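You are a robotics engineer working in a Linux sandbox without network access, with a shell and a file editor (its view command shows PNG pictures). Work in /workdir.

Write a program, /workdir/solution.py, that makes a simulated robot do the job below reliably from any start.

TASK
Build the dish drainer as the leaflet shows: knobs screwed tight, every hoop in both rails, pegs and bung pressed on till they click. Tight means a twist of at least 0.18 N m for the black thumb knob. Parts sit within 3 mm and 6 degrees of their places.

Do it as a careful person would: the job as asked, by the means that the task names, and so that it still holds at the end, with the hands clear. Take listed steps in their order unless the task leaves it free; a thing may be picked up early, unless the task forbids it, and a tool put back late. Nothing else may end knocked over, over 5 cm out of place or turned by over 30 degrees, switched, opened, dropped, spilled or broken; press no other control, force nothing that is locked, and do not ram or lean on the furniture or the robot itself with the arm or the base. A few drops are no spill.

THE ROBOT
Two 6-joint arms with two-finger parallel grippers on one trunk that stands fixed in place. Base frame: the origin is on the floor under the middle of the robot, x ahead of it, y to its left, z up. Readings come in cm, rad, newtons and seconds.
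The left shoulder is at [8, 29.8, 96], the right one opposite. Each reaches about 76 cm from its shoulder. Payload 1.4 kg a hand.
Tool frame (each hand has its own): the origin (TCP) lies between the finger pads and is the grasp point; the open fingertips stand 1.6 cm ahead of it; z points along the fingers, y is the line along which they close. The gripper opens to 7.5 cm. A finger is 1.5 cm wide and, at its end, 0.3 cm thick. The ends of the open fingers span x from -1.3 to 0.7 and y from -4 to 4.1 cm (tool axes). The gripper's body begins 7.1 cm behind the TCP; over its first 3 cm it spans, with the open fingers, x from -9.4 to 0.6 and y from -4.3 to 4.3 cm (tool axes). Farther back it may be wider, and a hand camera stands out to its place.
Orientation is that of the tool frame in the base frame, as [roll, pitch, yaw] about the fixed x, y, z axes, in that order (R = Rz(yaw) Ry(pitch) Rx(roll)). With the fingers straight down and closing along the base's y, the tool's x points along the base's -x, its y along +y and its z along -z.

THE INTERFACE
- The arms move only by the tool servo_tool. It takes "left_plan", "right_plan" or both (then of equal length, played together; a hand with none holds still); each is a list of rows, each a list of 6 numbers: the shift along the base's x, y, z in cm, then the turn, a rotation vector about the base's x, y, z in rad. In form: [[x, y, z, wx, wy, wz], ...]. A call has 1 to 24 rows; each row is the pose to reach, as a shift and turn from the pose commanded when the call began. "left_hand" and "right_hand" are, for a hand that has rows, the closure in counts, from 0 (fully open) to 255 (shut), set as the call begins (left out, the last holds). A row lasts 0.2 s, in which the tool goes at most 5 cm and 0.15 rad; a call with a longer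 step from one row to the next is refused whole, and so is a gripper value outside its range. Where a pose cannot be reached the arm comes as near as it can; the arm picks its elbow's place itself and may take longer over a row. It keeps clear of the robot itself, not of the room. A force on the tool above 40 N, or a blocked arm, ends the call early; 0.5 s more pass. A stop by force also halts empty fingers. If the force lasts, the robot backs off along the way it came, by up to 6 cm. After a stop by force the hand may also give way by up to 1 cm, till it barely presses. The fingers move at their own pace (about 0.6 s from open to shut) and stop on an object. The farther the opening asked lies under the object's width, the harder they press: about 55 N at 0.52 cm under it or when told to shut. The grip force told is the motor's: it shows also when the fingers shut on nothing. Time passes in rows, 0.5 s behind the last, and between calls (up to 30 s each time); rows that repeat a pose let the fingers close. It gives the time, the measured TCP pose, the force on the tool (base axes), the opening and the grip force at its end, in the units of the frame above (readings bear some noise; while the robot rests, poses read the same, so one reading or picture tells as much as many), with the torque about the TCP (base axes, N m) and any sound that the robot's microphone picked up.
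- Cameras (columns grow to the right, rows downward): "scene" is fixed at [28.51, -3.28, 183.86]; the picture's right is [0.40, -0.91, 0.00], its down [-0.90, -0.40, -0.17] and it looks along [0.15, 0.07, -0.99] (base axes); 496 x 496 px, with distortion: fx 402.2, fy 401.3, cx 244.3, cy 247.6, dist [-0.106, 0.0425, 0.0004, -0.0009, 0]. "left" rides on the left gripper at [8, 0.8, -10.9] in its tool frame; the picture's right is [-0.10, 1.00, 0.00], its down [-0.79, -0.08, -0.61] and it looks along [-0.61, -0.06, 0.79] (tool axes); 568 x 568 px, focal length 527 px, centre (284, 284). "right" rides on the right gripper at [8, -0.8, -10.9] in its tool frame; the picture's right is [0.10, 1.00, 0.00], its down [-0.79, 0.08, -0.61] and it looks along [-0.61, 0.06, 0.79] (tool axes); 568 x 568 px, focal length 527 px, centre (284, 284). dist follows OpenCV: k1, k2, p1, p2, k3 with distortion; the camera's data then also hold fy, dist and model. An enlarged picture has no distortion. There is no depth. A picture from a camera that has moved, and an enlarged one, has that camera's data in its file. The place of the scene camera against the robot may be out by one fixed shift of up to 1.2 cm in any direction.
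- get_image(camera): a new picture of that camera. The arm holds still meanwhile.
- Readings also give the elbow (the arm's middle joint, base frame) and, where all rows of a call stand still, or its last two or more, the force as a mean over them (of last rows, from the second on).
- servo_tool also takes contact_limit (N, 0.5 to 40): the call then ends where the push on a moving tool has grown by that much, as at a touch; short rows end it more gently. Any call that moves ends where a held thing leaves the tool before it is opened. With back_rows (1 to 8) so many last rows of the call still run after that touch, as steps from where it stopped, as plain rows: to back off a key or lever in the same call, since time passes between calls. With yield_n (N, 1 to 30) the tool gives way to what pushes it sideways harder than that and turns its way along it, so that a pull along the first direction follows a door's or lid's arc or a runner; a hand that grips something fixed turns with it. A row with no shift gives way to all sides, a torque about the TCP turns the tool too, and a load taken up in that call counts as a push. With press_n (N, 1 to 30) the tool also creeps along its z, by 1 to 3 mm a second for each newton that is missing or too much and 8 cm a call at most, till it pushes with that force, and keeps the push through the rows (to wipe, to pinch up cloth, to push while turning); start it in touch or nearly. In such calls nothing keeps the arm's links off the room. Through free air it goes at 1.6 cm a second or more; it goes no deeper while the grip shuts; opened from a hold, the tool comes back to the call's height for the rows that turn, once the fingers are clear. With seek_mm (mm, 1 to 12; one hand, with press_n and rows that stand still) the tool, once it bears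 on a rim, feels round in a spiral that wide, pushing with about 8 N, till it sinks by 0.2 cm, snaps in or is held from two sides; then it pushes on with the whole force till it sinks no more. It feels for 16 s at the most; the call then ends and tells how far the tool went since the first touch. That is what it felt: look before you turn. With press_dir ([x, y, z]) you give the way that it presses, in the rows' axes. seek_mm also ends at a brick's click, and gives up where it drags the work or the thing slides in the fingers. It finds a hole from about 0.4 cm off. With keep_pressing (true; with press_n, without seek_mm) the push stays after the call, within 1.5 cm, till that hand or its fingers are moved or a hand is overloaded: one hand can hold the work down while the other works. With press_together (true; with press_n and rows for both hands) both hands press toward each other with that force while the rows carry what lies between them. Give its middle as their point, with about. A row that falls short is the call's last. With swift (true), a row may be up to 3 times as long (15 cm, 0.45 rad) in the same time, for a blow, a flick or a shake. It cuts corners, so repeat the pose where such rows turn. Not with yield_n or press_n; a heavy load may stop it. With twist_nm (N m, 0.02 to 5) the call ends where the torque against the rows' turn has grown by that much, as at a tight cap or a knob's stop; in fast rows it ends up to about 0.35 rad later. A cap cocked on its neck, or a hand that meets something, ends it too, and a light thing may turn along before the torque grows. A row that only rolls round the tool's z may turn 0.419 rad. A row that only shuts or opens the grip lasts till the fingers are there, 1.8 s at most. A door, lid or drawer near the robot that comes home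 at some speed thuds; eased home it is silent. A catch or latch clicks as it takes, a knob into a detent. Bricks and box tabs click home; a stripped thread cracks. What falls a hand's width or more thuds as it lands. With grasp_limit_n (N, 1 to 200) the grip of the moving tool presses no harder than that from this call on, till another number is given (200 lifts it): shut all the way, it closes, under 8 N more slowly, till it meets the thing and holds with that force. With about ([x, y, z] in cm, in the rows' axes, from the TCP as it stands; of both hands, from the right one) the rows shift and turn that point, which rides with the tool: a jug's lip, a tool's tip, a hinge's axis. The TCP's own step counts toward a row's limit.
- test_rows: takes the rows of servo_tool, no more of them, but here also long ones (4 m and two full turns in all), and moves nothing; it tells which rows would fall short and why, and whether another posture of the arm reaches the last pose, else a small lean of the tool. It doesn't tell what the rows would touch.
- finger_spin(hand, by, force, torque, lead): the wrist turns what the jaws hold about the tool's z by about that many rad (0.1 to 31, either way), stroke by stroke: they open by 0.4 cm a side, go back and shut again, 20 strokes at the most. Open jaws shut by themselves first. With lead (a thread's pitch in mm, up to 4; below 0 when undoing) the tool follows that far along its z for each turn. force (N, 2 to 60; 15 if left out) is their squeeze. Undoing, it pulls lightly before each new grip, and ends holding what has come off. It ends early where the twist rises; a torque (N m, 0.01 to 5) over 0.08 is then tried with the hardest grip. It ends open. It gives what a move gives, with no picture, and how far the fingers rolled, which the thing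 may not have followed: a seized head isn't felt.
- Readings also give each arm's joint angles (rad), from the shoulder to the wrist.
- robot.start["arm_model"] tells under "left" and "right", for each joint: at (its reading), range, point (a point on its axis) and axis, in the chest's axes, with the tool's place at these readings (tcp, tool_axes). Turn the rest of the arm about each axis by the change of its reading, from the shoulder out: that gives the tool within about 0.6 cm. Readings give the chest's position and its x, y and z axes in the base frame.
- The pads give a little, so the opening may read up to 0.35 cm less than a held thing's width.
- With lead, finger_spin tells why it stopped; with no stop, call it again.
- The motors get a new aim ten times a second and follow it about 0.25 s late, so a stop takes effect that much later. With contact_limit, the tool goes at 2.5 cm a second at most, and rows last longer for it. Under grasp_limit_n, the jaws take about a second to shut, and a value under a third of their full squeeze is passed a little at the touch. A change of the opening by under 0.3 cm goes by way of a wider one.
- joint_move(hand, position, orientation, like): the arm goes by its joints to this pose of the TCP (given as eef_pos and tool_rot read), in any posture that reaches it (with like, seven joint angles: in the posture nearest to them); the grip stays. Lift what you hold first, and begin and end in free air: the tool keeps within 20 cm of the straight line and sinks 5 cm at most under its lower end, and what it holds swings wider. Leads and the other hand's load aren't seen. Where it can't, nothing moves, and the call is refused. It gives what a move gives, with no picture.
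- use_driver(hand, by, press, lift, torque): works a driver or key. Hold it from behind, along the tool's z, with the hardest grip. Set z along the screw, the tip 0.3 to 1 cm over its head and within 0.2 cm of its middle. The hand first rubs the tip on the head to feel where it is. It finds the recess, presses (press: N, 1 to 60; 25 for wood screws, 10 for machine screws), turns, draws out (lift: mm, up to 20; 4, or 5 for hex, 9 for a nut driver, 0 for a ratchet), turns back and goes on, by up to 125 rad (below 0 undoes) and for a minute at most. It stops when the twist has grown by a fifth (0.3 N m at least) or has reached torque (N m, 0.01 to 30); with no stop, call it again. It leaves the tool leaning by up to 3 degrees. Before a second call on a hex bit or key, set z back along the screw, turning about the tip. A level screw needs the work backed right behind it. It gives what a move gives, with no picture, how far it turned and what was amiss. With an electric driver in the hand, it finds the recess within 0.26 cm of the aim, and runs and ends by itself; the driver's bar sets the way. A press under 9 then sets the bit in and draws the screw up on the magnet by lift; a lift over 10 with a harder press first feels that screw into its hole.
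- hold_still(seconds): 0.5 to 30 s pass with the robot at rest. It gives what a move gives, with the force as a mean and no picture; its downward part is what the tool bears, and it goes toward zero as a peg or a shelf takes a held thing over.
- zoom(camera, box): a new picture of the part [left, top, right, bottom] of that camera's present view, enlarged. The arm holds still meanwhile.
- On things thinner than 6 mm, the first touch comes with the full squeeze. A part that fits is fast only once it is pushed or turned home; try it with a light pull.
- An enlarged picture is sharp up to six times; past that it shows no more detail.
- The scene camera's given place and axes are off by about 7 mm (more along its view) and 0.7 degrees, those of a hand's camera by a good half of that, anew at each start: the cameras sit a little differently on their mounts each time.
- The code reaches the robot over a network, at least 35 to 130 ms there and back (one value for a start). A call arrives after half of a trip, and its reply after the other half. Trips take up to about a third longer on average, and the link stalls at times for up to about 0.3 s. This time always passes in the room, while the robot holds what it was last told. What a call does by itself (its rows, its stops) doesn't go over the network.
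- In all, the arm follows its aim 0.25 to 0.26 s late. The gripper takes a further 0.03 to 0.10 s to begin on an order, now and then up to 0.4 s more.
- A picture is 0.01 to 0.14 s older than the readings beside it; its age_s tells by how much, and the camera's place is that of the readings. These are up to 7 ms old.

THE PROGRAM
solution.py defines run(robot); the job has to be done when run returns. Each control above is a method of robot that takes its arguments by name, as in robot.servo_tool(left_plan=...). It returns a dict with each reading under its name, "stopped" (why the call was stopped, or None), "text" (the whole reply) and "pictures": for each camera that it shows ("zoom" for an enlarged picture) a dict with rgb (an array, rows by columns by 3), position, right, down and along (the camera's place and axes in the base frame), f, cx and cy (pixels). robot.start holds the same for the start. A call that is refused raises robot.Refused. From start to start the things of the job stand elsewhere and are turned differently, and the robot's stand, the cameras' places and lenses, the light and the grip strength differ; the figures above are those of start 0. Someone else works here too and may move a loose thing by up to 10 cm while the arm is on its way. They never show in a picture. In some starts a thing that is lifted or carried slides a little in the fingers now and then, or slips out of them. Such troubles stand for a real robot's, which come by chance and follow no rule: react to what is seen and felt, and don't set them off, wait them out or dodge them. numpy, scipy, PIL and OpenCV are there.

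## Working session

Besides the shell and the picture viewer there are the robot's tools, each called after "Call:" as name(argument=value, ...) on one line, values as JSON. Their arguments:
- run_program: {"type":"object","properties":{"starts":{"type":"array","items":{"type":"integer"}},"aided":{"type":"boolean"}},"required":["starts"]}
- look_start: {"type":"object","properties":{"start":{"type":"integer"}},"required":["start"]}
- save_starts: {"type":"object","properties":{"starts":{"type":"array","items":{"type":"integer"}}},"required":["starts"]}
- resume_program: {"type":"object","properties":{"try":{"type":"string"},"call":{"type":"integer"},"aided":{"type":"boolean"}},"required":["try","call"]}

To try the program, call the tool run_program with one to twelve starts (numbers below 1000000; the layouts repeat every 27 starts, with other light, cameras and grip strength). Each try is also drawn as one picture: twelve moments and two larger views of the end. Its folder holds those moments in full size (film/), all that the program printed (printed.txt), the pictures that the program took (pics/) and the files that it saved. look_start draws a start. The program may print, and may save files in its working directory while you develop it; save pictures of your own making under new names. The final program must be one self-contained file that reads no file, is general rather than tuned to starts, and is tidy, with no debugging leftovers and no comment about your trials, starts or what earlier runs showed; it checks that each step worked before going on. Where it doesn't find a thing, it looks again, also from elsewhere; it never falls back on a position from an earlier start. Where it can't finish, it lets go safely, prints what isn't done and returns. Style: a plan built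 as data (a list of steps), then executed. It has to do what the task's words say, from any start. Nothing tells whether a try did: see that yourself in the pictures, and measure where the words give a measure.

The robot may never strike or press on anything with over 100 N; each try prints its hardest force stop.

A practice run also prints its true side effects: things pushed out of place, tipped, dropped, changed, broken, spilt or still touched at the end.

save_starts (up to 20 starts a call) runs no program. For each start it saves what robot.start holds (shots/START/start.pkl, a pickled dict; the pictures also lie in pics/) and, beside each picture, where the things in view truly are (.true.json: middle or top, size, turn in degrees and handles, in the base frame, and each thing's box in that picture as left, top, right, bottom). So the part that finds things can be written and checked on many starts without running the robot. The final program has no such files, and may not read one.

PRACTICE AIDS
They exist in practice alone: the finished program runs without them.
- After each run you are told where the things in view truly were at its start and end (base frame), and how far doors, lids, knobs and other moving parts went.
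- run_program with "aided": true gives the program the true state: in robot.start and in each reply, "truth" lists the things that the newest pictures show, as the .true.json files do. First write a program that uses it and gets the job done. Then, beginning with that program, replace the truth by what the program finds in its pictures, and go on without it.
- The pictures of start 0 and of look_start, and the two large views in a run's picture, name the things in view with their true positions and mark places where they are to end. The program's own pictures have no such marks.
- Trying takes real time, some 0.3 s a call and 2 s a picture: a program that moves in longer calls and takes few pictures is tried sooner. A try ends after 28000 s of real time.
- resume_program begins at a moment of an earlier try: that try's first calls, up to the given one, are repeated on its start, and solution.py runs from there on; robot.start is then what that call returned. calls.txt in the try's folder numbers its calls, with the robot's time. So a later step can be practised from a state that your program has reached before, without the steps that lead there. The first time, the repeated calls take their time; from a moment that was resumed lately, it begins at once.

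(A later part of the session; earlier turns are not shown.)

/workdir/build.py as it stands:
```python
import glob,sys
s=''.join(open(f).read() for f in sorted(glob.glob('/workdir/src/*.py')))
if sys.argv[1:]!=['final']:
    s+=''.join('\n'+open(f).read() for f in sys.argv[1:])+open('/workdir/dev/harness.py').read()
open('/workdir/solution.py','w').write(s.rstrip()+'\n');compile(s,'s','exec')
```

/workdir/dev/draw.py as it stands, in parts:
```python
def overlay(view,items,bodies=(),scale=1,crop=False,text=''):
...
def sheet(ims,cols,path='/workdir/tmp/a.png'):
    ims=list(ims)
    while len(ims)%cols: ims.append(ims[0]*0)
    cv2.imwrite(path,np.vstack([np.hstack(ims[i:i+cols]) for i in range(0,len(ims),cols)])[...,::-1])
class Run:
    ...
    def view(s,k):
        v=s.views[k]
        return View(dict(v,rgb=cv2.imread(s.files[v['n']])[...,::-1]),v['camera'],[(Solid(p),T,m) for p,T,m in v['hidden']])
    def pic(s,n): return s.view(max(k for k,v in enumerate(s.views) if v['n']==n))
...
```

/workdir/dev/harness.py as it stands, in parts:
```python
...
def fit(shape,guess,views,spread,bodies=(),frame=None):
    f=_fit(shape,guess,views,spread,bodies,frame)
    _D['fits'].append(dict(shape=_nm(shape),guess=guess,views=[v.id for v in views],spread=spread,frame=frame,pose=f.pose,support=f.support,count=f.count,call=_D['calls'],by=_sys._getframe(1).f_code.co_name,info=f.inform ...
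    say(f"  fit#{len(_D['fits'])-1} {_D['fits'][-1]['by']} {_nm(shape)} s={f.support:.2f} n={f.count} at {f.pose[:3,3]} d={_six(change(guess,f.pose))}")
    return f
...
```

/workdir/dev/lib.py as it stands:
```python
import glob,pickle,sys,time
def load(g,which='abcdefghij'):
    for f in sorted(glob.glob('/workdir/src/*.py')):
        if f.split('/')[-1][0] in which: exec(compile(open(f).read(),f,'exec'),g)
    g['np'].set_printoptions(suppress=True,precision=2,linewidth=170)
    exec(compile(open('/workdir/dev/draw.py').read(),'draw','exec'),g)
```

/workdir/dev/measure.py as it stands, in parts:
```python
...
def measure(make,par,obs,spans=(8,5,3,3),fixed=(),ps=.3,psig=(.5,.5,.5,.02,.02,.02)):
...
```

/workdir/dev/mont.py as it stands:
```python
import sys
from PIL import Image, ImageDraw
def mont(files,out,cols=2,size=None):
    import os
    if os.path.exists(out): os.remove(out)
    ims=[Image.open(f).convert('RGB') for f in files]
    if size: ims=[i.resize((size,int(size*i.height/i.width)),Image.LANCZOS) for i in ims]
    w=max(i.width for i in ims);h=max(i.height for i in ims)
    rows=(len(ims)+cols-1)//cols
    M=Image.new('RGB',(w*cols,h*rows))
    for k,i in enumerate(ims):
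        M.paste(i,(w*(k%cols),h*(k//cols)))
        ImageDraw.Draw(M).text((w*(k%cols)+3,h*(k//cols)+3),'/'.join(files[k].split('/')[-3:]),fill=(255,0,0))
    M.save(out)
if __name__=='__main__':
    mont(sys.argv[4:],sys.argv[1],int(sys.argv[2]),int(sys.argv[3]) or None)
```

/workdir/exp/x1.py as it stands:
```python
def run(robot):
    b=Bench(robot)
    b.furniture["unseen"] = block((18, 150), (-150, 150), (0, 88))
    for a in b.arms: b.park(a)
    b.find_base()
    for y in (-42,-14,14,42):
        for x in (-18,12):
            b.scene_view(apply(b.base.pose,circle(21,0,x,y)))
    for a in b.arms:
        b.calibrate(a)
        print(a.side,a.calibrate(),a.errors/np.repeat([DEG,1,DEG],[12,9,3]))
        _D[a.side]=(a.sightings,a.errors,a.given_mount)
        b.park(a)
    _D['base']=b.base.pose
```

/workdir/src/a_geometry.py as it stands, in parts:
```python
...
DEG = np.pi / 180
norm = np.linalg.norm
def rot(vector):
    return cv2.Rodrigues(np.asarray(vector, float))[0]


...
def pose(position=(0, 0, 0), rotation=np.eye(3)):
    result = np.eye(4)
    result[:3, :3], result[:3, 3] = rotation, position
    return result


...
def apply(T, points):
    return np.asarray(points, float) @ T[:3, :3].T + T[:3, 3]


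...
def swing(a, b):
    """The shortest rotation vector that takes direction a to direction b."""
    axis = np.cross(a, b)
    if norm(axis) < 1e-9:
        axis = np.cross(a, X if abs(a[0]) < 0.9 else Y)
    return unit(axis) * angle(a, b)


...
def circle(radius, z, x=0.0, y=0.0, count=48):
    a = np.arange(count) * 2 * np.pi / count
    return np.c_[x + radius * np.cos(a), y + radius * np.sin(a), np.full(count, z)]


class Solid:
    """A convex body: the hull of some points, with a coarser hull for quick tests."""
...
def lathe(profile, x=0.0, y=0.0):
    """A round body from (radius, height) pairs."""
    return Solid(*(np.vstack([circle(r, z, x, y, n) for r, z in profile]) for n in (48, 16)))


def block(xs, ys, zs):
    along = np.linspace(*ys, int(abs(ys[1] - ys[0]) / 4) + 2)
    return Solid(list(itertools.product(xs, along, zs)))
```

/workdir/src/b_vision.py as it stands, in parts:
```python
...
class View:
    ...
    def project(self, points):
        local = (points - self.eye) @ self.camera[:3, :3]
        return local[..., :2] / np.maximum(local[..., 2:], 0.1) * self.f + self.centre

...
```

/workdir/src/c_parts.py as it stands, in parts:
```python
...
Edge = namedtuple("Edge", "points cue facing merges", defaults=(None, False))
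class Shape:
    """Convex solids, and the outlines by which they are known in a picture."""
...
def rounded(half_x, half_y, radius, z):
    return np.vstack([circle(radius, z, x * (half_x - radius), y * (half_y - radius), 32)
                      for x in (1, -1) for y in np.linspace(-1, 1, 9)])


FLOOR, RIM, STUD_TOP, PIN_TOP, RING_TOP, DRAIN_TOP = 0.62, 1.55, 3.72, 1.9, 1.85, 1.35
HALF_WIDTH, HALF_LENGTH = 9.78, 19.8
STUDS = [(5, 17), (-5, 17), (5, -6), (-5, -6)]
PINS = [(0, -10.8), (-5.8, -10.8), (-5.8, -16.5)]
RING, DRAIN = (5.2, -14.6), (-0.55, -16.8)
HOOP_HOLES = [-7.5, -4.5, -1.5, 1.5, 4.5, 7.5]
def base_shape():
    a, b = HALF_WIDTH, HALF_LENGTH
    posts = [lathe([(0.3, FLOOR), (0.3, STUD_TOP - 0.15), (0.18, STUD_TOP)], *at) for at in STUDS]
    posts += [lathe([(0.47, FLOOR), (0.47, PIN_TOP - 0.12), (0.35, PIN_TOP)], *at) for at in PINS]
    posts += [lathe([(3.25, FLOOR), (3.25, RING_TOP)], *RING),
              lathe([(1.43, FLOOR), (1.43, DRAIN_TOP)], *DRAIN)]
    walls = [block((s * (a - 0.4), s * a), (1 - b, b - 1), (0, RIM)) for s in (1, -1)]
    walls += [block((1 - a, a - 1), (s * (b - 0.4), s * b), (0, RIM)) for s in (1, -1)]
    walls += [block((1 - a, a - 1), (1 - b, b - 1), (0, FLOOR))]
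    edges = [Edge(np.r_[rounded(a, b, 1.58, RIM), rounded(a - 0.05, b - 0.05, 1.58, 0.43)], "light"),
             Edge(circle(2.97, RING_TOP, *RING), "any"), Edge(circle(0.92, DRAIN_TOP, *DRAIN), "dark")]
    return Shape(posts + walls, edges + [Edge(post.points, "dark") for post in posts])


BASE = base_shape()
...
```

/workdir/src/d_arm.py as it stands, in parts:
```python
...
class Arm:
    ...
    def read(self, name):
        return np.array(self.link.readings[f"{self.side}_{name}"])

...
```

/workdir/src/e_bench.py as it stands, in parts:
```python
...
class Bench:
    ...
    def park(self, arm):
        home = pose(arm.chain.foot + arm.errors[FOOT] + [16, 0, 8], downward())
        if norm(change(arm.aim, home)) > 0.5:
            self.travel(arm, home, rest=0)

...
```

Call:
run_program(starts=[0,6,13])

```text
start 0: the program ran to its end; ended at 2 s after 1 calls; force stops 0; side effects: none; picture: runs/008_start0/film.png
truly, at the start (base frame, cm): drainer base middle [57.0, 11.0, 76.5], turned -90.0 degrees; beech rail middle [31.1, 25.7, 75.0], turned 91.0 degrees; beech rail middle [41.0, 13.6, 75.7], turned 106.0 degrees; wire hoop middle [39.8, 42.0, 80.2], turned -90.0 degrees; wire hoop middle [44.4, 42.0, 80.2], turned -90.0 degrees; wire hoop middle [49.0, 42.0, 80.2], turned -90.0 degrees; wire hoop middle [53.6, 42.0, 80.2], turned -90.0 degrees; wire hoop middle [58.2, 42.0, 80.2], turned -90.0 degrees; wire hoop middle [62.8, 42.0, 80.2], turned -90.0 degrees; cutlery cup middle [60.5, -24.4, 78.7], turned -116.0 degrees; cutlery divider middle [48.7, -37.4, 78.9], turned 144.0 degrees; black thumb knob middle [44.8, -13.2, 75.6], turned -120.0 degrees; black thumb knob middle [34.0, -15.4, 75.6], turned 89.0 degrees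; black thumb knob middle [56.9, -31.3, 75.0], turned -179.0 degrees; black thumb knob middle [38.8, -19.2, 75.6], turned 41.0 degrees; glass peg middle [33.9, -24.7, 79.4], turned 9.0 degrees
truly, at the end (base frame, cm): drainer base middle [57.0, 11.0, 76.5], turned -90.0 degrees; beech rail middle [31.1, 25.7, 75.0], turned 91.0 degrees; beech rail middle [41.0, 13.6, 75.7], turned 106.0 degrees; wire hoop middle [39.8, 42.0, 80.2], turned -90.0 degrees; wire hoop middle [44.4, 42.0, 80.2], turned -90.0 degrees; wire hoop middle [49.0, 42.0, 80.2], turned -90.0 degrees; wire hoop middle [53.6, 42.0, 80.2], turned -90.0 degrees; wire hoop middle [58.2, 42.0, 80.2], turned -90.0 degrees; wire hoop middle [62.8, 42.0, 80.2], turned -90.0 degrees; cutlery cup middle [60.5, -24.4, 78.7], turned -116.0 degrees; cutlery divider middle [48.7, -37.4, 78.9], turned 144.0 degrees; black thumb knob middle [44.8, -13.2, 75.6], turned -120.0 degrees; black thumb knob middle [34.0, -15.4, 75.6], turned 89.0 degrees; black thumb knob middle [56.9, -31.3, 75.0], turned -179.0 degrees; black thumb knob middle [38.8, -19.2, 75.6], turned 41.0 degrees; glass peg middle [33.9, -24.7, 79.4], turned 9.0 degrees
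Traceback (most recent call last):
  File "solution.py", line 910, in run
    try: _run(robot)
         ~~~~^^^^^^^
  File "solution.py", line 867, in run
    for a in b.arms: b.park(a)
                     ~~~~~~^^^
  File "solution.py", line 777, in park
    self.travel(arm, home, rest=0)
    ~~~~~~~~~~~^^^^^^^^^^^^^^^^^^^
  File "solution.py", line 772, in travel
    arm.play(poses, rest)
    ~~~~~~~~^^^^^^^^^^^^^
  File "solution.py", line 674, in play
    raise Trouble(f"the {self.side} arm was stopped: {reply['stopped'] or 'out of reach'}")
<run_path>.Trouble: the left arm was stopped: out of reach
calls 1 pics 0 sim 1.8 real 1 cpu 0

start 6: the program ran to its end; ended at 3 s after 1 calls; force stops 0; side effects: none; picture: runs/008_start6/film.png
truly, at the start (base frame, cm): drainer base middle [52.0, -4.0, 76.5], turned -90.0 degrees; beech rail middle [27.3, 7.8, 75.6], turned 85.0 degrees; beech rail middle [37.5, 1.0, 75.7], turned -90.0 degrees; wire hoop middle [34.8, 27.0, 80.2], turned -90.0 degrees; wire hoop middle [39.4, 27.0, 80.2], turned -90.0 degrees; wire hoop middle [44.0, 27.0, 80.2], turned -90.0 degrees; wire hoop middle [48.6, 27.0, 80.2], turned -90.0 degrees; wire hoop middle [53.2, 27.0, 80.2], turned -90.0 degrees; wire hoop middle [57.8, 27.0, 80.2], turned -90.0 degrees; cutlery cup middle [55.4, -53.1, 78.0], turned 51.0 degrees; cutlery divider middle [29.9, -13.8, 79.6], turned -60.0 degrees; black thumb knob middle [39.4, -40.1, 75.6], turned -90.0 degrees; black thumb knob middle [61.0, -38.4, 75.6], turned -158.0 degrees; black thumb knob middle [33.9, -36.4, 75.6], turned -44.0 degrees; black thumb knob middle [25.9, -22.5, 74.9], turned 33.0 degrees; glass peg middle [55.6, -38.9, 79.4], turned -8.0 degrees
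truly, at the end (base frame, cm): drainer base middle [52.0, -4.0, 76.5], turned -90.0 degrees; beech rail middle [27.3, 7.8, 75.6], turned 85.0 degrees; beech rail middle [37.5, 1.0, 75.7], turned -90.0 degrees; wire hoop middle [34.8, 27.0, 80.2], turned -90.0 degrees; wire hoop middle [39.4, 27.0, 80.2], turned -90.0 degrees; wire hoop middle [44.0, 27.0, 80.2], turned -90.0 degrees; wire hoop middle [48.6, 27.0, 80.2], turned -90.0 degrees; wire hoop middle [53.2, 27.0, 80.2], turned -90.0 degrees; wire hoop middle [57.8, 27.0, 80.2], turned -90.0 degrees; cutlery cup middle [55.4, -53.1, 78.0], turned 51.0 degrees; cutlery divider middle [29.9, -13.8, 79.6], turned -60.0 degrees; black thumb knob middle [39.4, -40.1, 75.6], turned -90.0 degrees; black thumb knob middle [61.0, -38.4, 75.6], turned -158.0 degrees; black thumb knob middle [33.9, -36.4, 75.6], turned -44.0 degrees; black thumb knob middle [25.9, -22.5, 74.9], turned 33.0 degrees; glass peg middle [55.6, -38.9, 79.4], turned -8.0 degrees
Traceback (most recent call last):
  File "solution.py", line 910, in run
    try: _run(robot)
         ~~~~^^^^^^^
  File "solution.py", line 867, in run
    for a in b.arms: b.park(a)
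                     ~~~~~~^^^
  File "solution.py", line 777, in park
    self.travel(arm, home, rest=0)
    ~~~~~~~~~~~^^^^^^^^^^^^^^^^^^^
  File "solution.py", line 772, in travel
    arm.play(poses, rest)
    ~~~~~~~~^^^^^^^^^^^^^
  File "solution.py", line 674, in play
    raise Trouble(f"the {self.side} arm was stopped: {reply['stopped'] or 'out of reach'}")
<run_path>.Trouble: the left arm was stopped: out of reach
calls 1 pics 0 sim 2.8 real 2 cpu 0

start 13: the program ran to its end; ended at 3 s after 1 calls; force stops 0; side effects: none; picture: runs/008_start13/film.png
truly, at the start (base frame, cm): drainer base middle [56.1, 5.2, 76.5], turned -89.0 degrees; beech rail middle [35.5, 9.9, 75.7], turned -89.0 degrees; beech rail middle [41.5, 10.0, 75.7], turned -89.0 degrees; wire hoop middle [38.5, 35.9, 80.2], turned -89.0 degrees; wire hoop middle [43.1, 36.0, 80.2], turned -89.0 degrees; wire hoop middle [47.7, 36.0, 80.2], turned -89.0 degrees; wire hoop middle [52.3, 36.1, 80.2], turned -89.0 degrees; wire hoop middle [56.9, 36.2, 80.2], turned -89.0 degrees; wire hoop middle [61.5, 36.2, 80.2], turned -89.0 degrees; cutlery cup middle [63.8, -21.6, 78.7], turned -89.0 degrees; cutlery divider middle [54.8, -28.8, 79.6], turned 17.0 degrees; black thumb knob middle [30.7, -16.7, 74.9], turned -120.0 degrees; black thumb knob middle [51.6, -43.5, 74.9], turned -48.0 degrees; black thumb knob middle [30.9, -27.2, 75.3], turned -99.0 degrees; black thumb knob middle [45.6, -25.2, 75.6], turned -42.0 degrees; glass peg middle [65.3, -31.4, 79.4], turned 67.0 degrees
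truly, at the end (base frame, cm): drainer base middle [56.1, 5.2, 76.5], turned -89.0 degrees; beech rail middle [35.5, 9.9, 75.7], turned -89.0 degrees; beech rail middle [41.5, 10.0, 75.7], turned -89.0 degrees; wire hoop middle [38.5, 35.9, 80.2], turned -89.0 degrees; wire hoop middle [43.1, 36.0, 80.2], turned -89.0 degrees; wire hoop middle [47.7, 36.0, 80.2], turned -89.0 degrees; wire hoop middle [52.3, 36.1, 80.2], turned -89.0 degrees; wire hoop middle [56.9, 36.2, 80.2], turned -89.0 degrees; wire hoop middle [61.5, 36.2, 80.2], turned -89.0 degrees; cutlery cup middle [63.8, -21.6, 78.7], turned -89.0 degrees; cutlery divider middle [54.8, -28.8, 79.6], turned 17.0 degrees; black thumb knob middle [30.7, -16.7, 74.9], turned -120.0 degrees; black thumb knob middle [51.6, -43.5, 74.9], turned -48.0 degrees; black thumb knob middle [30.9, -27.2, 75.3], turned -99.0 degrees; black thumb knob middle [45.6, -25.2, 75.6], turned -42.0 degrees; glass peg middle [65.3, -31.4, 79.4], turned 67.0 degrees
Traceback (most recent call last):
  File "solution.py", line 910, in run
    try: _run(robot)
         ~~~~^^^^^^^
  File "solution.py", line 867, in run
    for a in b.arms: b.park(a)
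                     ~~~~~~^^^
  File "solution.py", line 777, in park
    self.travel(arm, home, rest=0)
    ~~~~~~~~~~~^^^^^^^^^^^^^^^^^^^
  File "solution.py", line 772, in travel
    arm.play(poses, rest)
    ~~~~~~~~^^^^^^^^^^^^^
  File "solution.py", line 674, in play
    raise Trouble(f"the {self.side} arm was stopped: {reply['stopped'] or 'out of reach'}")
<run_path>.Trouble: the left arm was stopped: out of reach
calls 1 pics 0 sim 2.6 real 2 cpu 0
```

```bash
cd /workdir && cat runs/008_start*/log.txt
```

```text
[1 p-1 2s] REPLY servo_tool None ['left hand out of reach, approached as far as the arm can: row 6 (row 6: joint 4 at its end (1 is at the shoulder); short by 1.2 cm and 0.052 rad)']
[1 p-1 3s] REPLY servo_tool None ['left hand out of reach, approached as far as the arm can: row 10 (row 10: joint 4 at its end (1 is at the shoulder); short by 1.1 cm and 0.052 rad)']
[1 p-1 3s] REPLY servo_tool None ['left hand out of reach, approached as far as the arm can: row 11 (row 11: joint 4 at its end (1 is at the shoulder); short by 1.1 cm and 0.052 rad)']
```

```bash
cd /workdir && sed -i 's/\[16, 0, 8\], downward())/[16, 0, 8], downward(0, 20))/' src/e_bench.py && python build.py exp/x1.py
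```

```text
(no output)
```

Call:
run_program(starts=[0,6])

```text
start 0: the program ran to its end; ended at 241 s after 100 calls; force stops 0; side effects: none; picture: runs/009_start0/film.png
truly, at the start (base frame, cm): drainer base middle [57.0, 11.0, 76.5], turned -90.0 degrees; beech rail middle [31.1, 25.7, 75.0], turned 91.0 degrees; beech rail middle [41.0, 13.6, 75.7], turned 106.0 degrees; wire hoop middle [39.8, 42.0, 80.2], turned -90.0 degrees; wire hoop middle [44.4, 42.0, 80.2], turned -90.0 degrees; wire hoop middle [49.0, 42.0, 80.2], turned -90.0 degrees; wire hoop middle [53.6, 42.0, 80.2], turned -90.0 degrees; wire hoop middle [58.2, 42.0, 80.2], turned -90.0 degrees; wire hoop middle [62.8, 42.0, 80.2], turned -90.0 degrees; cutlery cup middle [60.5, -24.4, 78.7], turned -116.0 degrees; cutlery divider middle [48.7, -37.4, 78.9], turned 144.0 degrees; black thumb knob middle [44.8, -13.2, 75.6], turned -120.0 degrees; black thumb knob middle [34.0, -15.4, 75.6], turned 89.0 degrees; black thumb knob middle [56.9, -31.3, 75.0], turned -179.0 degrees; black thumb knob middle [38.8, -19.2, 75.6], turned 41.0 degrees; glass peg middle [33.9, -24.7, 79.4], turned 9.0 degrees
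truly, at the end (base frame, cm): drainer base middle [57.0, 11.0, 76.5], turned -90.0 degrees; beech rail middle [31.1, 25.7, 75.0], turned 91.0 degrees; beech rail middle [41.0, 13.6, 75.7], turned 106.0 degrees; wire hoop middle [39.8, 42.0, 80.2], turned -90.0 degrees; wire hoop middle [44.4, 42.0, 80.2], turned -90.0 degrees; wire hoop middle [49.0, 42.0, 80.2], turned -90.0 degrees; wire hoop middle [53.6, 42.0, 80.2], turned -90.0 degrees; wire hoop middle [58.2, 42.0, 80.2], turned -90.0 degrees; wire hoop middle [62.8, 42.0, 80.2], turned -90.0 degrees; cutlery cup middle [60.5, -24.4, 78.7], turned -116.0 degrees; cutlery divider middle [48.7, -37.4, 78.9], turned 144.0 degrees; black thumb knob middle [44.8, -13.2, 75.6], turned -120.0 degrees; black thumb knob middle [34.0, -15.4, 75.6], turned 89.0 degrees; black thumb knob middle [56.9, -31.3, 75.0], turned -179.0 degrees; black thumb knob middle [38.8, -19.2, 75.6], turned 41.0 degrees; glass peg middle [33.9, -24.7, 79.4], turned 9.0 degrees
left [0.47 2.3  0.62 2.59 0.53 1.43 0.58 1.61 0.34 1.3  0.38 2.89 0.37 1.01 0.24 1.71 0.27 1.94 0.82 1.5  0.93 1.73 0.12 2.08] [ 0.27 -1.31  0.41  1.66  0.55 -0.5   0.    0.46  0.18 -0.07  0.42  0.08 -0.67  1.08 -2.38  0.09  0.08 -0.29  0.24 -0.07  0.28  0.12  0.02 -0.18]
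right [0.37 1.98 0.34 2.58 0.61 3.66 0.45 1.76 0.13 2.93 0.13 1.81 0.22 1.73 0.46 1.43 0.37 0.81 0.26 2.85 0.16 0.84 0.23 1.61] [ 0.07 -0.25  0.16  2.18  0.98 -0.94  0.    0.36  0.24  0.34  1.26  0.16 -0.67  1.3  -1.63  0.07  0.05  0.02  0.26 -0.11 -0.12 -0.05  0.14  0.11]
calls 100 pics 34 sim 240.9 real 196 cpu 28

start 6: the program ran to its end; ended at 214 s after 95 calls; force stops 0; side effects: none; picture: runs/009_start6/film.png
truly, at the start (base frame, cm): drainer base middle [52.0, -4.0, 76.5], turned -90.0 degrees; beech rail middle [27.3, 7.8, 75.6], turned 85.0 degrees; beech rail middle [37.5, 1.0, 75.7], turned -90.0 degrees; wire hoop middle [34.8, 27.0, 80.2], turned -90.0 degrees; wire hoop middle [39.4, 27.0, 80.2], turned -90.0 degrees; wire hoop middle [44.0, 27.0, 80.2], turned -90.0 degrees; wire hoop middle [48.6, 27.0, 80.2], turned -90.0 degrees; wire hoop middle [53.2, 27.0, 80.2], turned -90.0 degrees; wire hoop middle [57.8, 27.0, 80.2], turned -90.0 degrees; cutlery cup middle [55.4, -53.1, 78.0], turned 51.0 degrees; cutlery divider middle [29.9, -13.8, 79.6], turned -60.0 degrees; black thumb knob middle [39.4, -40.1, 75.6], turned -90.0 degrees; black thumb knob middle [61.0, -38.4, 75.6], turned -158.0 degrees; black thumb knob middle [33.9, -36.4, 75.6], turned -44.0 degrees; black thumb knob middle [25.9, -22.5, 74.9], turned 33.0 degrees; glass peg middle [55.6, -38.9, 79.4], turned -8.0 degrees
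truly, at the end (base frame, cm): drainer base middle [52.0, -4.0, 76.5], turned -90.0 degrees; beech rail middle [27.3, 7.8, 75.6], turned 85.0 degrees; beech rail middle [37.5, 1.0, 75.7], turned -90.0 degrees; wire hoop middle [34.8, 27.0, 80.2], turned -90.0 degrees; wire hoop middle [39.4, 27.0, 80.2], turned -90.0 degrees; wire hoop middle [44.0, 27.0, 80.2], turned -90.0 degrees; wire hoop middle [48.6, 27.0, 80.2], turned -90.0 degrees; wire hoop middle [53.2, 27.0, 80.2], turned -90.0 degrees; wire hoop middle [57.8, 27.0, 80.2], turned -90.0 degrees; cutlery cup middle [55.4, -53.1, 78.0], turned 51.0 degrees; cutlery divider middle [29.9, -13.8, 79.6], turned -60.0 degrees; black thumb knob middle [39.4, -40.1, 75.6], turned -90.0 degrees; black thumb knob middle [61.0, -38.4, 75.6], turned -158.0 degrees; black thumb knob middle [33.9, -36.4, 75.6], turned -44.0 degrees; black thumb knob middle [25.9, -22.5, 74.9], turned 33.0 degrees; glass peg middle [55.6, -38.9, 79.4], turned -8.0 degrees
left [0.34 2.77 0.96 1.79 0.32 1.73 0.41 2.61 0.68 1.75 0.55 2.51 0.18 1.52 0.31 1.33 0.17 2.39 0.22 1.31 0.61 0.78 0.18 1.47] [-0.48  0.18 -0.43  0.89 -3.5   2.76 -0.    0.11  0.23  0.35  0.09 -0.04  1.76  1.41  0.47  0.04 -0.05 -0.1  -0.87  0.26  0.28  0.2  -0.05 -0.02]
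right [0.65 2.84 0.84 2.94 0.58 1.75 0.16 0.66 0.29 1.45 0.38 1.78 0.11 3.52 0.51 3.35 0.43 1.78 0.39 0.87 0.3  2.14 0.15 2.3 ] [ 0.28 -1.17 -0.86  0.58 -0.01 -3.5  -0.    0.77  0.72  0.53  0.37 -0.06  1.97  2.21  0.09  0.1   0.03 -0.21  0.05  0.31  0.72 -0.08 -0.23 -0.13]
calls 95 pics 34 sim 214.1 real 181 cpu 26
```

```bash
cd /workdir && git add -A >/dev/null; git commit -qm "arm, calibration" ; grep -E "calibrate BASE|REPLY" runs/009_start6/log.txt | tail -18 | awk 'NR%2==1' | cut -c1-150; grep "calibrate Shape" runs/009_start6/log.txt | tail -6| cut -c1-150; cat > dev/t.py <<'E'
from lib import *
load(globals())
ims=[]
for n in('009_start0','009_start6'):
    R=Run(n)
    ims+=[overlay(R.pic(0),[],crop=380)]
    F=[f for f in R.fits if f['shape']=='BASE' and f['by']=='calibrate']
    for f in (F[-1],F[-7],F[37]): ims.append(cv2.resize(overlay(R.view(f['views'][0]),[(BASE,f['pose'],(255,0,0))]),(380,380),interpolation=cv2.INTER_AREA))
sheet(ims,4)
E
cd dev; python t.py
```

```text
[67 p25 148s]   fit#100 calibrate BASE s=0.70 n=203 at [54.14 -1.54 75.53] d=[ 0.37  0.21  0.42  0.04 -0.31  0.06]
[71 p26 158s]   fit#103 calibrate BASE s=0.62 n=396 at [53.69 -1.81 75.05] d=[-0.07 -0.06 -0.06 -0.2   0.12 -0.2 ]
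[74 p27 165s]   fit#106 calibrate BASE s=0.73 n=371 at [53.52 -1.73 74.97] d=[-0.25  0.03 -0.14  0.    0.22  0.22]
[77 p28 171s]   fit#109 calibrate BASE s=0.58 n=226 at [53.95 -1.53 75.23] d=[ 0.19  0.22  0.11  0.36  0.03 -0.28]
[80 p29 177s]   fit#112 calibrate BASE s=0.70 n=434 at [53.57 -1.44 75.21] d=[-0.19  0.31  0.1   0.25  0.07  0.38]
[84 p30 186s]   fit#115 calibrate BASE s=0.66 n=345 at [53.67 -1.83 75.  ] d=[-0.1  -0.07 -0.11  0.08  0.19  0.05]
[87 p31 193s]   fit#118 calibrate BASE s=0.78 n=157 at [53.77 -1.66 75.06] d=[ 0.01  0.09 -0.06  0.14  0.07  0.08]
[90 p32 200s]   fit#121 calibrate BASE s=0.63 n=364 at [53.93 -1.71 75.25] d=[ 0.16  0.04  0.14  0.31 -0.13 -0.13]
[93 p33 207s]   fit#124 calibrate BASE s=0.67 n=279 at [53.58 -1.66 75.09] d=[-0.19  0.1  -0.03 -0.    0.31  0.32]
[77 p28 171s]   fit#108 calibrate Shape s=0.92 n=142 at [-0.01 -0.    0.  ] d=[-0.01 -0.    0.    0.01 -0.01  0.  ]
[80 p29 177s]   fit#111 calibrate Shape s=0.79 n=150 at [ 0.04 -0.   -0.02] d=[ 0.04 -0.   -0.02  0.01  0.    0.  ]
[84 p30 186s]   fit#114 calibrate Shape s=0.88 n=124 at [-0.03 -0.    0.02] d=[-0.03 -0.    0.02  0.01 -0.01  0.  ]
[87 p31 193s]   fit#117 calibrate Shape s=0.88 n=150 at [ 0.02 -0.   -0.03] d=[ 0.02 -0.   -0.03  0.01 -0.01  0.  ]
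[90 p32 200s]   fit#120 calibrate Shape s=0.90 n=142 at [-0.02 -0.    0.02] d=[-0.02 -0.    0.02  0.01 -0.01  0.  ]
[93 p33 207s]   fit#123 calibrate Shape s=0.85 n=147 at [-0.01  0.   -0.  ] d=[-0.01  0.   -0.    0.02 -0.01  0.  ]bash: git: command not found
bash: git: command not found
```

View /workdir/tmp/a.png

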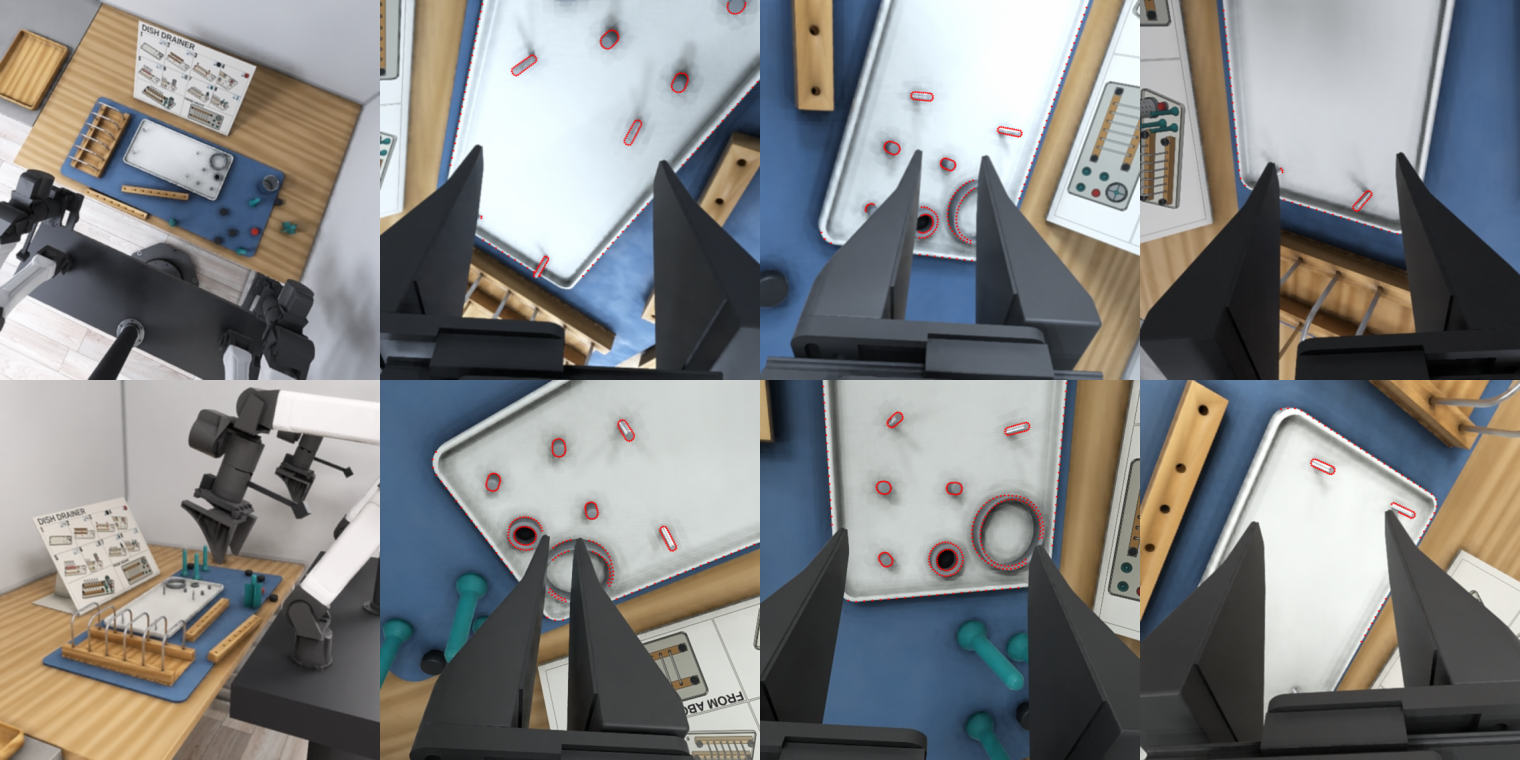

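```bash
cd /workdir && rm -f .gitignore; cat > dev/m_base.py <<'E'
from lib import *
load(globals());exec(open('measure.py').read())
def make(a,b,r,zr,fl,sx,sy1,sy2,sr,st,p1x,p1y,p2x,p2y,p3x,p3y,pr,pt,pc,rx,ry,ro,ri,rt,dx,dy,do,di,dt,zb,tb):
    studs=[lathe([(sr,fl),(sr,st-.15),(sr-.12,st)],s*sx,y) for s in(1,-1) for y in(sy1,sy2)]
    pins=[lathe([(pr,fl),(pr,pt-pc),(pr-pc,pt)],x,y) for x,y in((p1x,p1y),(p2x,p2y),(p3x,p3y))]
    ring=lathe([(ro,fl),(ro,rt)],rx,ry);dr=lathe([(do,fl),(do,dt)],dx,dy)
    E=[Edge(np.r_[rounded(a,b,r,zr),rounded(a-tb,b-tb,r,zb)],'light')]+[Edge(s.points,'dark') for s in studs+pins+[ring,dr]]+[Edge(circle(ri,rt,rx,ry),'any'),Edge(circle(di,dt,dx,dy),'dark')]
    return Shape(studs+pins+[ring,dr]+BASE.solids[9:13],E)
par=dict(a=9.78,b=19.8,r=1.58,zr=1.55,fl=.62,sx=5,sy1=17,sy2=-6,sr=.3,st=3.72,p1x=0,p1y=-10.8,p2x=-5.8,p2y=-10.8,p3x=-5.8,p3y=-16.5,pr=.47,pt=1.9,pc=.12,rx=5.2,ry=-14.6,ro=3.25,ri=2.97,rt=1.85,dx=-.55,dy=-16.8,do=1.43,di=.92,dt=1.35,zb=.43,tb=.05)
obs=[]
for n in sys.argv[1:]:
    R=Run(n);best={}
    for f in R.fits:
        if f['shape']=='BASE' and f['by']!='find_base' and f['support']>max(.5,best.get(f['views'][0],dict(support=0))['support']): best[f['views'][0]]=f
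    obs+=[(R.view(k),f['pose']) for k,f in best.items()]
S,Ts=measure(make,par,obs,(5,4,3),fixed=('b','st'))
E
cd dev; time python m_base.py 009_start0 009_start6; cd ..; ls runs/009_start0/pics | head -24 | grep png | tr '\n' ' '; python dev/mont.py tmp/a.png 4 380 $(ls runs/009_start0/pics/*zoom.png | sed -n '3p;4p;9p;10p') $(ls runs/009_start6/pics/*zoom.png | sed -n '3p;4p;8p;9p')
```

```text
median 0.15875774946488264 11752
a=9.802, r=1.616, zr=1.548, fl=0.644, sx=5.005, sy1=16.994, sy2=-6.008, sr=0.291, p1x=0.010, p1y=-10.801, p2x=-5.796, p2y=-10.797, p3x=-5.797, p3y=-16.497, pr=0.491, pt=2.008?, pc=0.138?, rx=5.166, ry=-14.593, ro=3.250, ri=2.972, rt=1.824, dx=-0.599, dy=-16.788, do=1.397, di=0.930, dt=1.427, zb=0.407, tb=0.028
000_left.png 000_right.png 000_scene.png 004_zoom.png 005_zoom.png 006_zoom.png 007_zoom.png 008_zoom.png 009_zoom.png 010_zoom.png 011_zoom.png 012_zoom.png 
real	0m15.041s
user	0m15.230s
sys	0m0.848s
```

View /workdir/tmp/a.png

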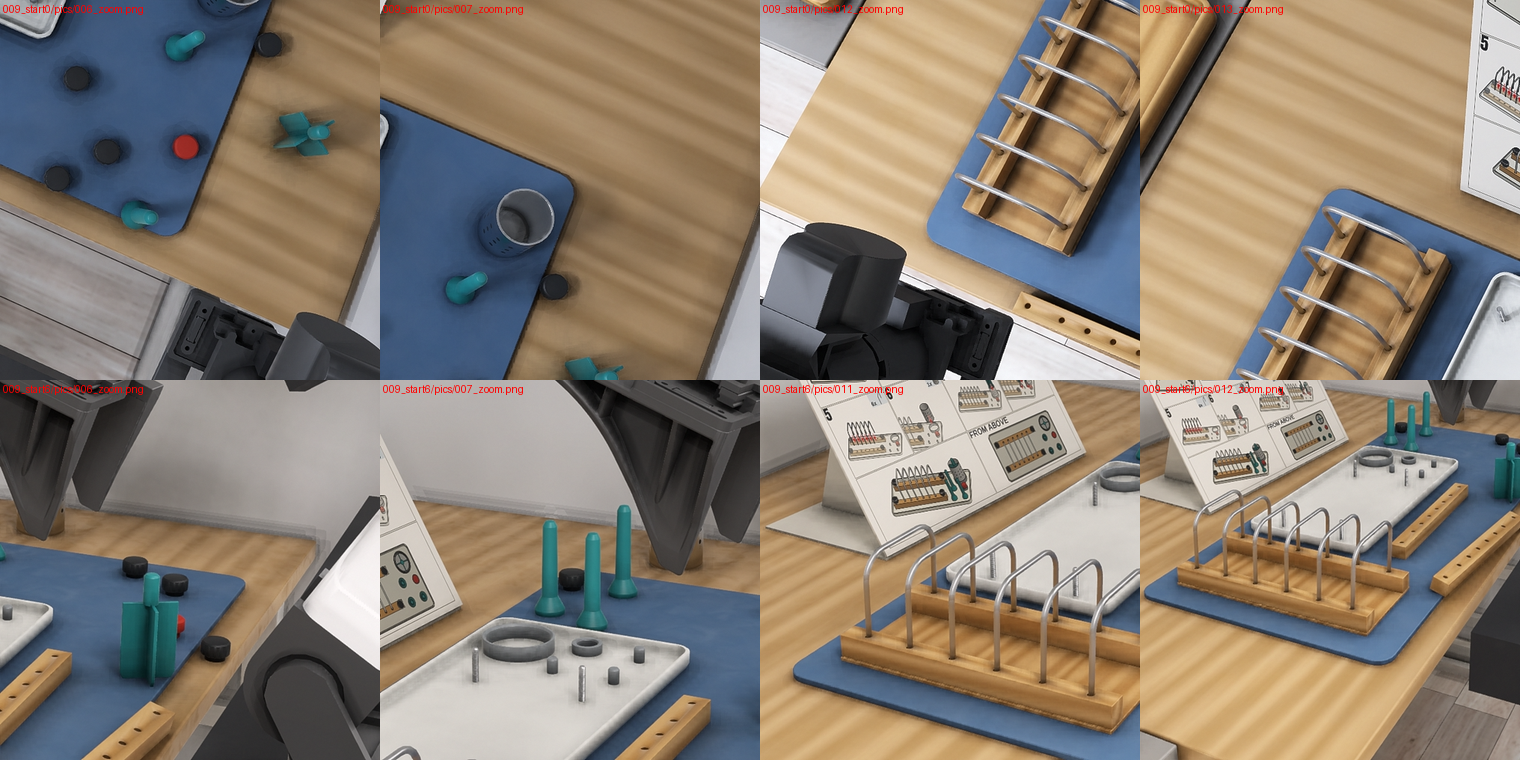

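```bash
cd /workdir && python - <<'E'
s=open('src/c_parts.py').read()
s=s.replace("0.62, 1.55, 3.72, 1.9, 1.85, 1.35","0.62, 1.55, 3.72, 2.0, 1.82, 1.42").replace("9.78, 19.8","9.8, 19.8").replace("(5.2, -14.6), (-0.55, -16.8)","(5.18, -14.6), (-0.6, -16.8)").replace("(0.47, FLOOR), (0.47, PIN_TOP - 0.12)","(0.49, FLOOR), (0.49, PIN_TOP - 0.14)").replace("1.43,","1.4,").replace("1.58,","1.6,").replace("rounded(a - 0.05, b - 0.05, 1.6, 0.43)","rounded(a, b, 1.6, 0.44)").replace("circle(0.92","circle(0.93")
open('src/c_parts.py','w').write(s)
E
cat > dev/m_rest.py <<'E'
from lib import *
load(globals());exec(open('measure.py').read())
A,B=Run('009_start0'),Run('009_start6');ims=[]
def at(R,p,yaw=0): return R.D['base']@pose(p,rot(Z*yaw*DEG))
def do(make,par,obs,fixed=(),spans=(8,6,4,3,3),pre=True,**k):
    if pre: obs=[(v,fit(make(**par),T,[v],[.3,.3,.05,.1,.1,1]).pose) for v,T in obs]
    S,Ts=measure(make,par,obs,spans,fixed,psig=(.5,.5,.1,.002,.002,.02),**k)
    for i in(0,-1): ims.append(overlay(obs[i][0],[(S,Ts[i],(255,0,0))],scale=2,crop=330))
    return Ts
def wire(a,b,r):
    return Solid(*(apply(pose(a,rot(swing(Z,b-a))),np.r_[circle(r,0,count=n),circle(r,norm(b-a),count=n)]) for n in(24,8)))
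def hoop(h,c,r,y=0,z0=0,n=3):
    P=[(5,y,z0)]+[(5-c+c*np.cos(a),y,h-r-c+c*np.sin(a)) for a in np.linspace(0,np.pi/2,n+1)];P=np.array(P);P=np.r_[P,P[::-1]*[-1,1,1]]
    return [wire(a,b,r) for a,b in zip(P,P[1:])]
def stand(a,b,t,w,b2,H,h,c,r):
    L=[block((-a,a),(-b,b),(0,t))]+[block((s*5-w,s*5+w),(-b2,b2),(t-.1,H)) for s in(1,-1)];W=[s for y in(-11.5,-6.9,-2.3,2.3,6.9,11.5) for s in hoop(h,c,r,y,H-.1)]
    return Shape(L+W,[Edge(s.points,'wood',None,True) for s in L]+[Edge(s.points,'any') for s in W])
do(stand,dict(a=6.2,b=13.8,t=.4,w=1,b2=13.7,H=2.8,h=10.7,c=2,r=.25),[(R.pic(k),at(R,(-5.7,31,0),90)) for R,k in((A,8),(A,9),(B,8),(B,9),(B,7))],('t',))
def knob(r0,z0,z1,z2,r2): return Shape([lathe([(r0,0),(r0,z0+.1)]),lathe([(r0,z0),(1.35,z1),(1.35,z2),(r2,1.8)])],cue='dark')
do(lambda w,h,l,z:Shape([block((0,1),(0,1),(-2,-1))],[Edge(np.array([(l*s,y*w,z+h*s) for s in(0,1) for y in np.linspace(-1,1,5)]),'any')]),dict(w=21,h=29,l=11,z=.3),[(A.pic(0),at(A,(15.5,1.5,-.7))),(B.pic(0),at(B,(19,1,-.7),-3))],spans=(14,10,8,6,4,3),ps=2,pre=False)
sheet(ims,4)
E
cd dev; time python m_rest.py
```

```text
median 0.5670917055011415 4924
a=6.147, b=13.800, w=1.036, b2=13.842, H=2.556, h=10.489, c=2.125, r=0.240
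median 0.6531022363553305 111
w=20.357?, h=26.813?, l=11.385?, z=0.931?
real	0m10.441s
user	0m13.174s
sys	0m0.091s
```

View /workdir/tmp/a.png

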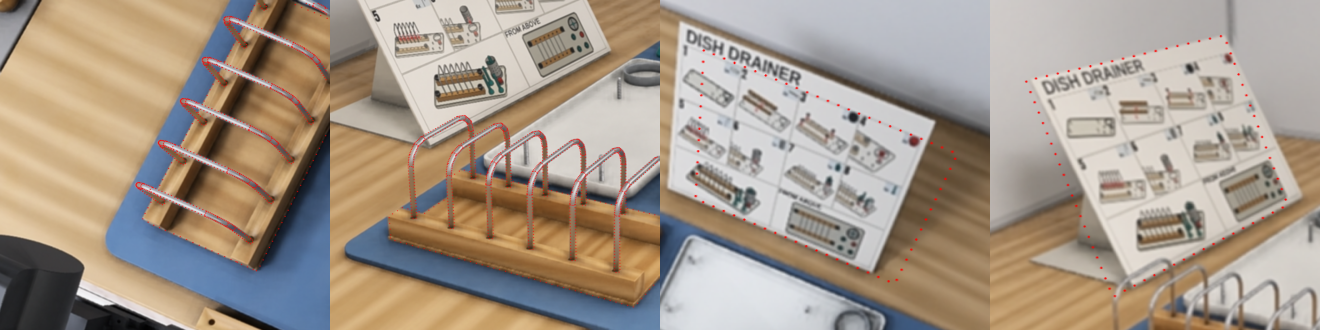

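```bash
cd /workdir/dev && cat > t.py <<'E'
exec(open('m_rest.py').read().split('do(stand')[0])
V=[A.pic(0),B.pic(0)];U=np.array([[(137,21),(257,65),(231,135),(133,91)],[(31,135),(127,118),(163,198),(76,238)]])*496/380
def f(x): return np.concatenate([(v.project(apply(at(R,(*x[3+3*i:5+3*i],-.7),x[5+3*i]),[(x[2],x[0],x[1]),(x[2],-x[0],x[1]),(0,-x[0],0),(0,x[0],0)]))-U[i]).ravel() for i,(v,R) in enumerate(zip(V,(A,B)))])
x=least_squares(f,[21,29,11,15,0,0,19,0,0]).x;print(x,f(x))
do(lambda w,h,l,z:Shape([block((0,1),(0,1),(-2,-1))],[Edge(np.array([(l*s,y*w,z+h*s) for s in(0,1) for y in np.linspace(-1,1,5)]),'light')]),dict(w=x[0],h=x[1],l=x[2],z=.2),[(v,at(R,(*x[3+3*i:5+3*i],-.7),x[5+3*i])) for i,(v,R) in enumerate(zip(V,(A,B)))],spans=(5,4,3),ps=1,pre=False,fixed=('z',))
E
python t.py
```

```text
[21.31 27.06 13.66 18.34  6.83  0.25 17.69 -3.16 -5.85] [ 0.21 -2.83  0.66  1.13 -2.48 -2.2   1.42  4.35  0.08  3.01  1.86 -2.24 -1.29 -3.05 -0.54  1.11]
median 0.10502287398655596 145
w=20.998?, h=26.344?, l=15.053?
```

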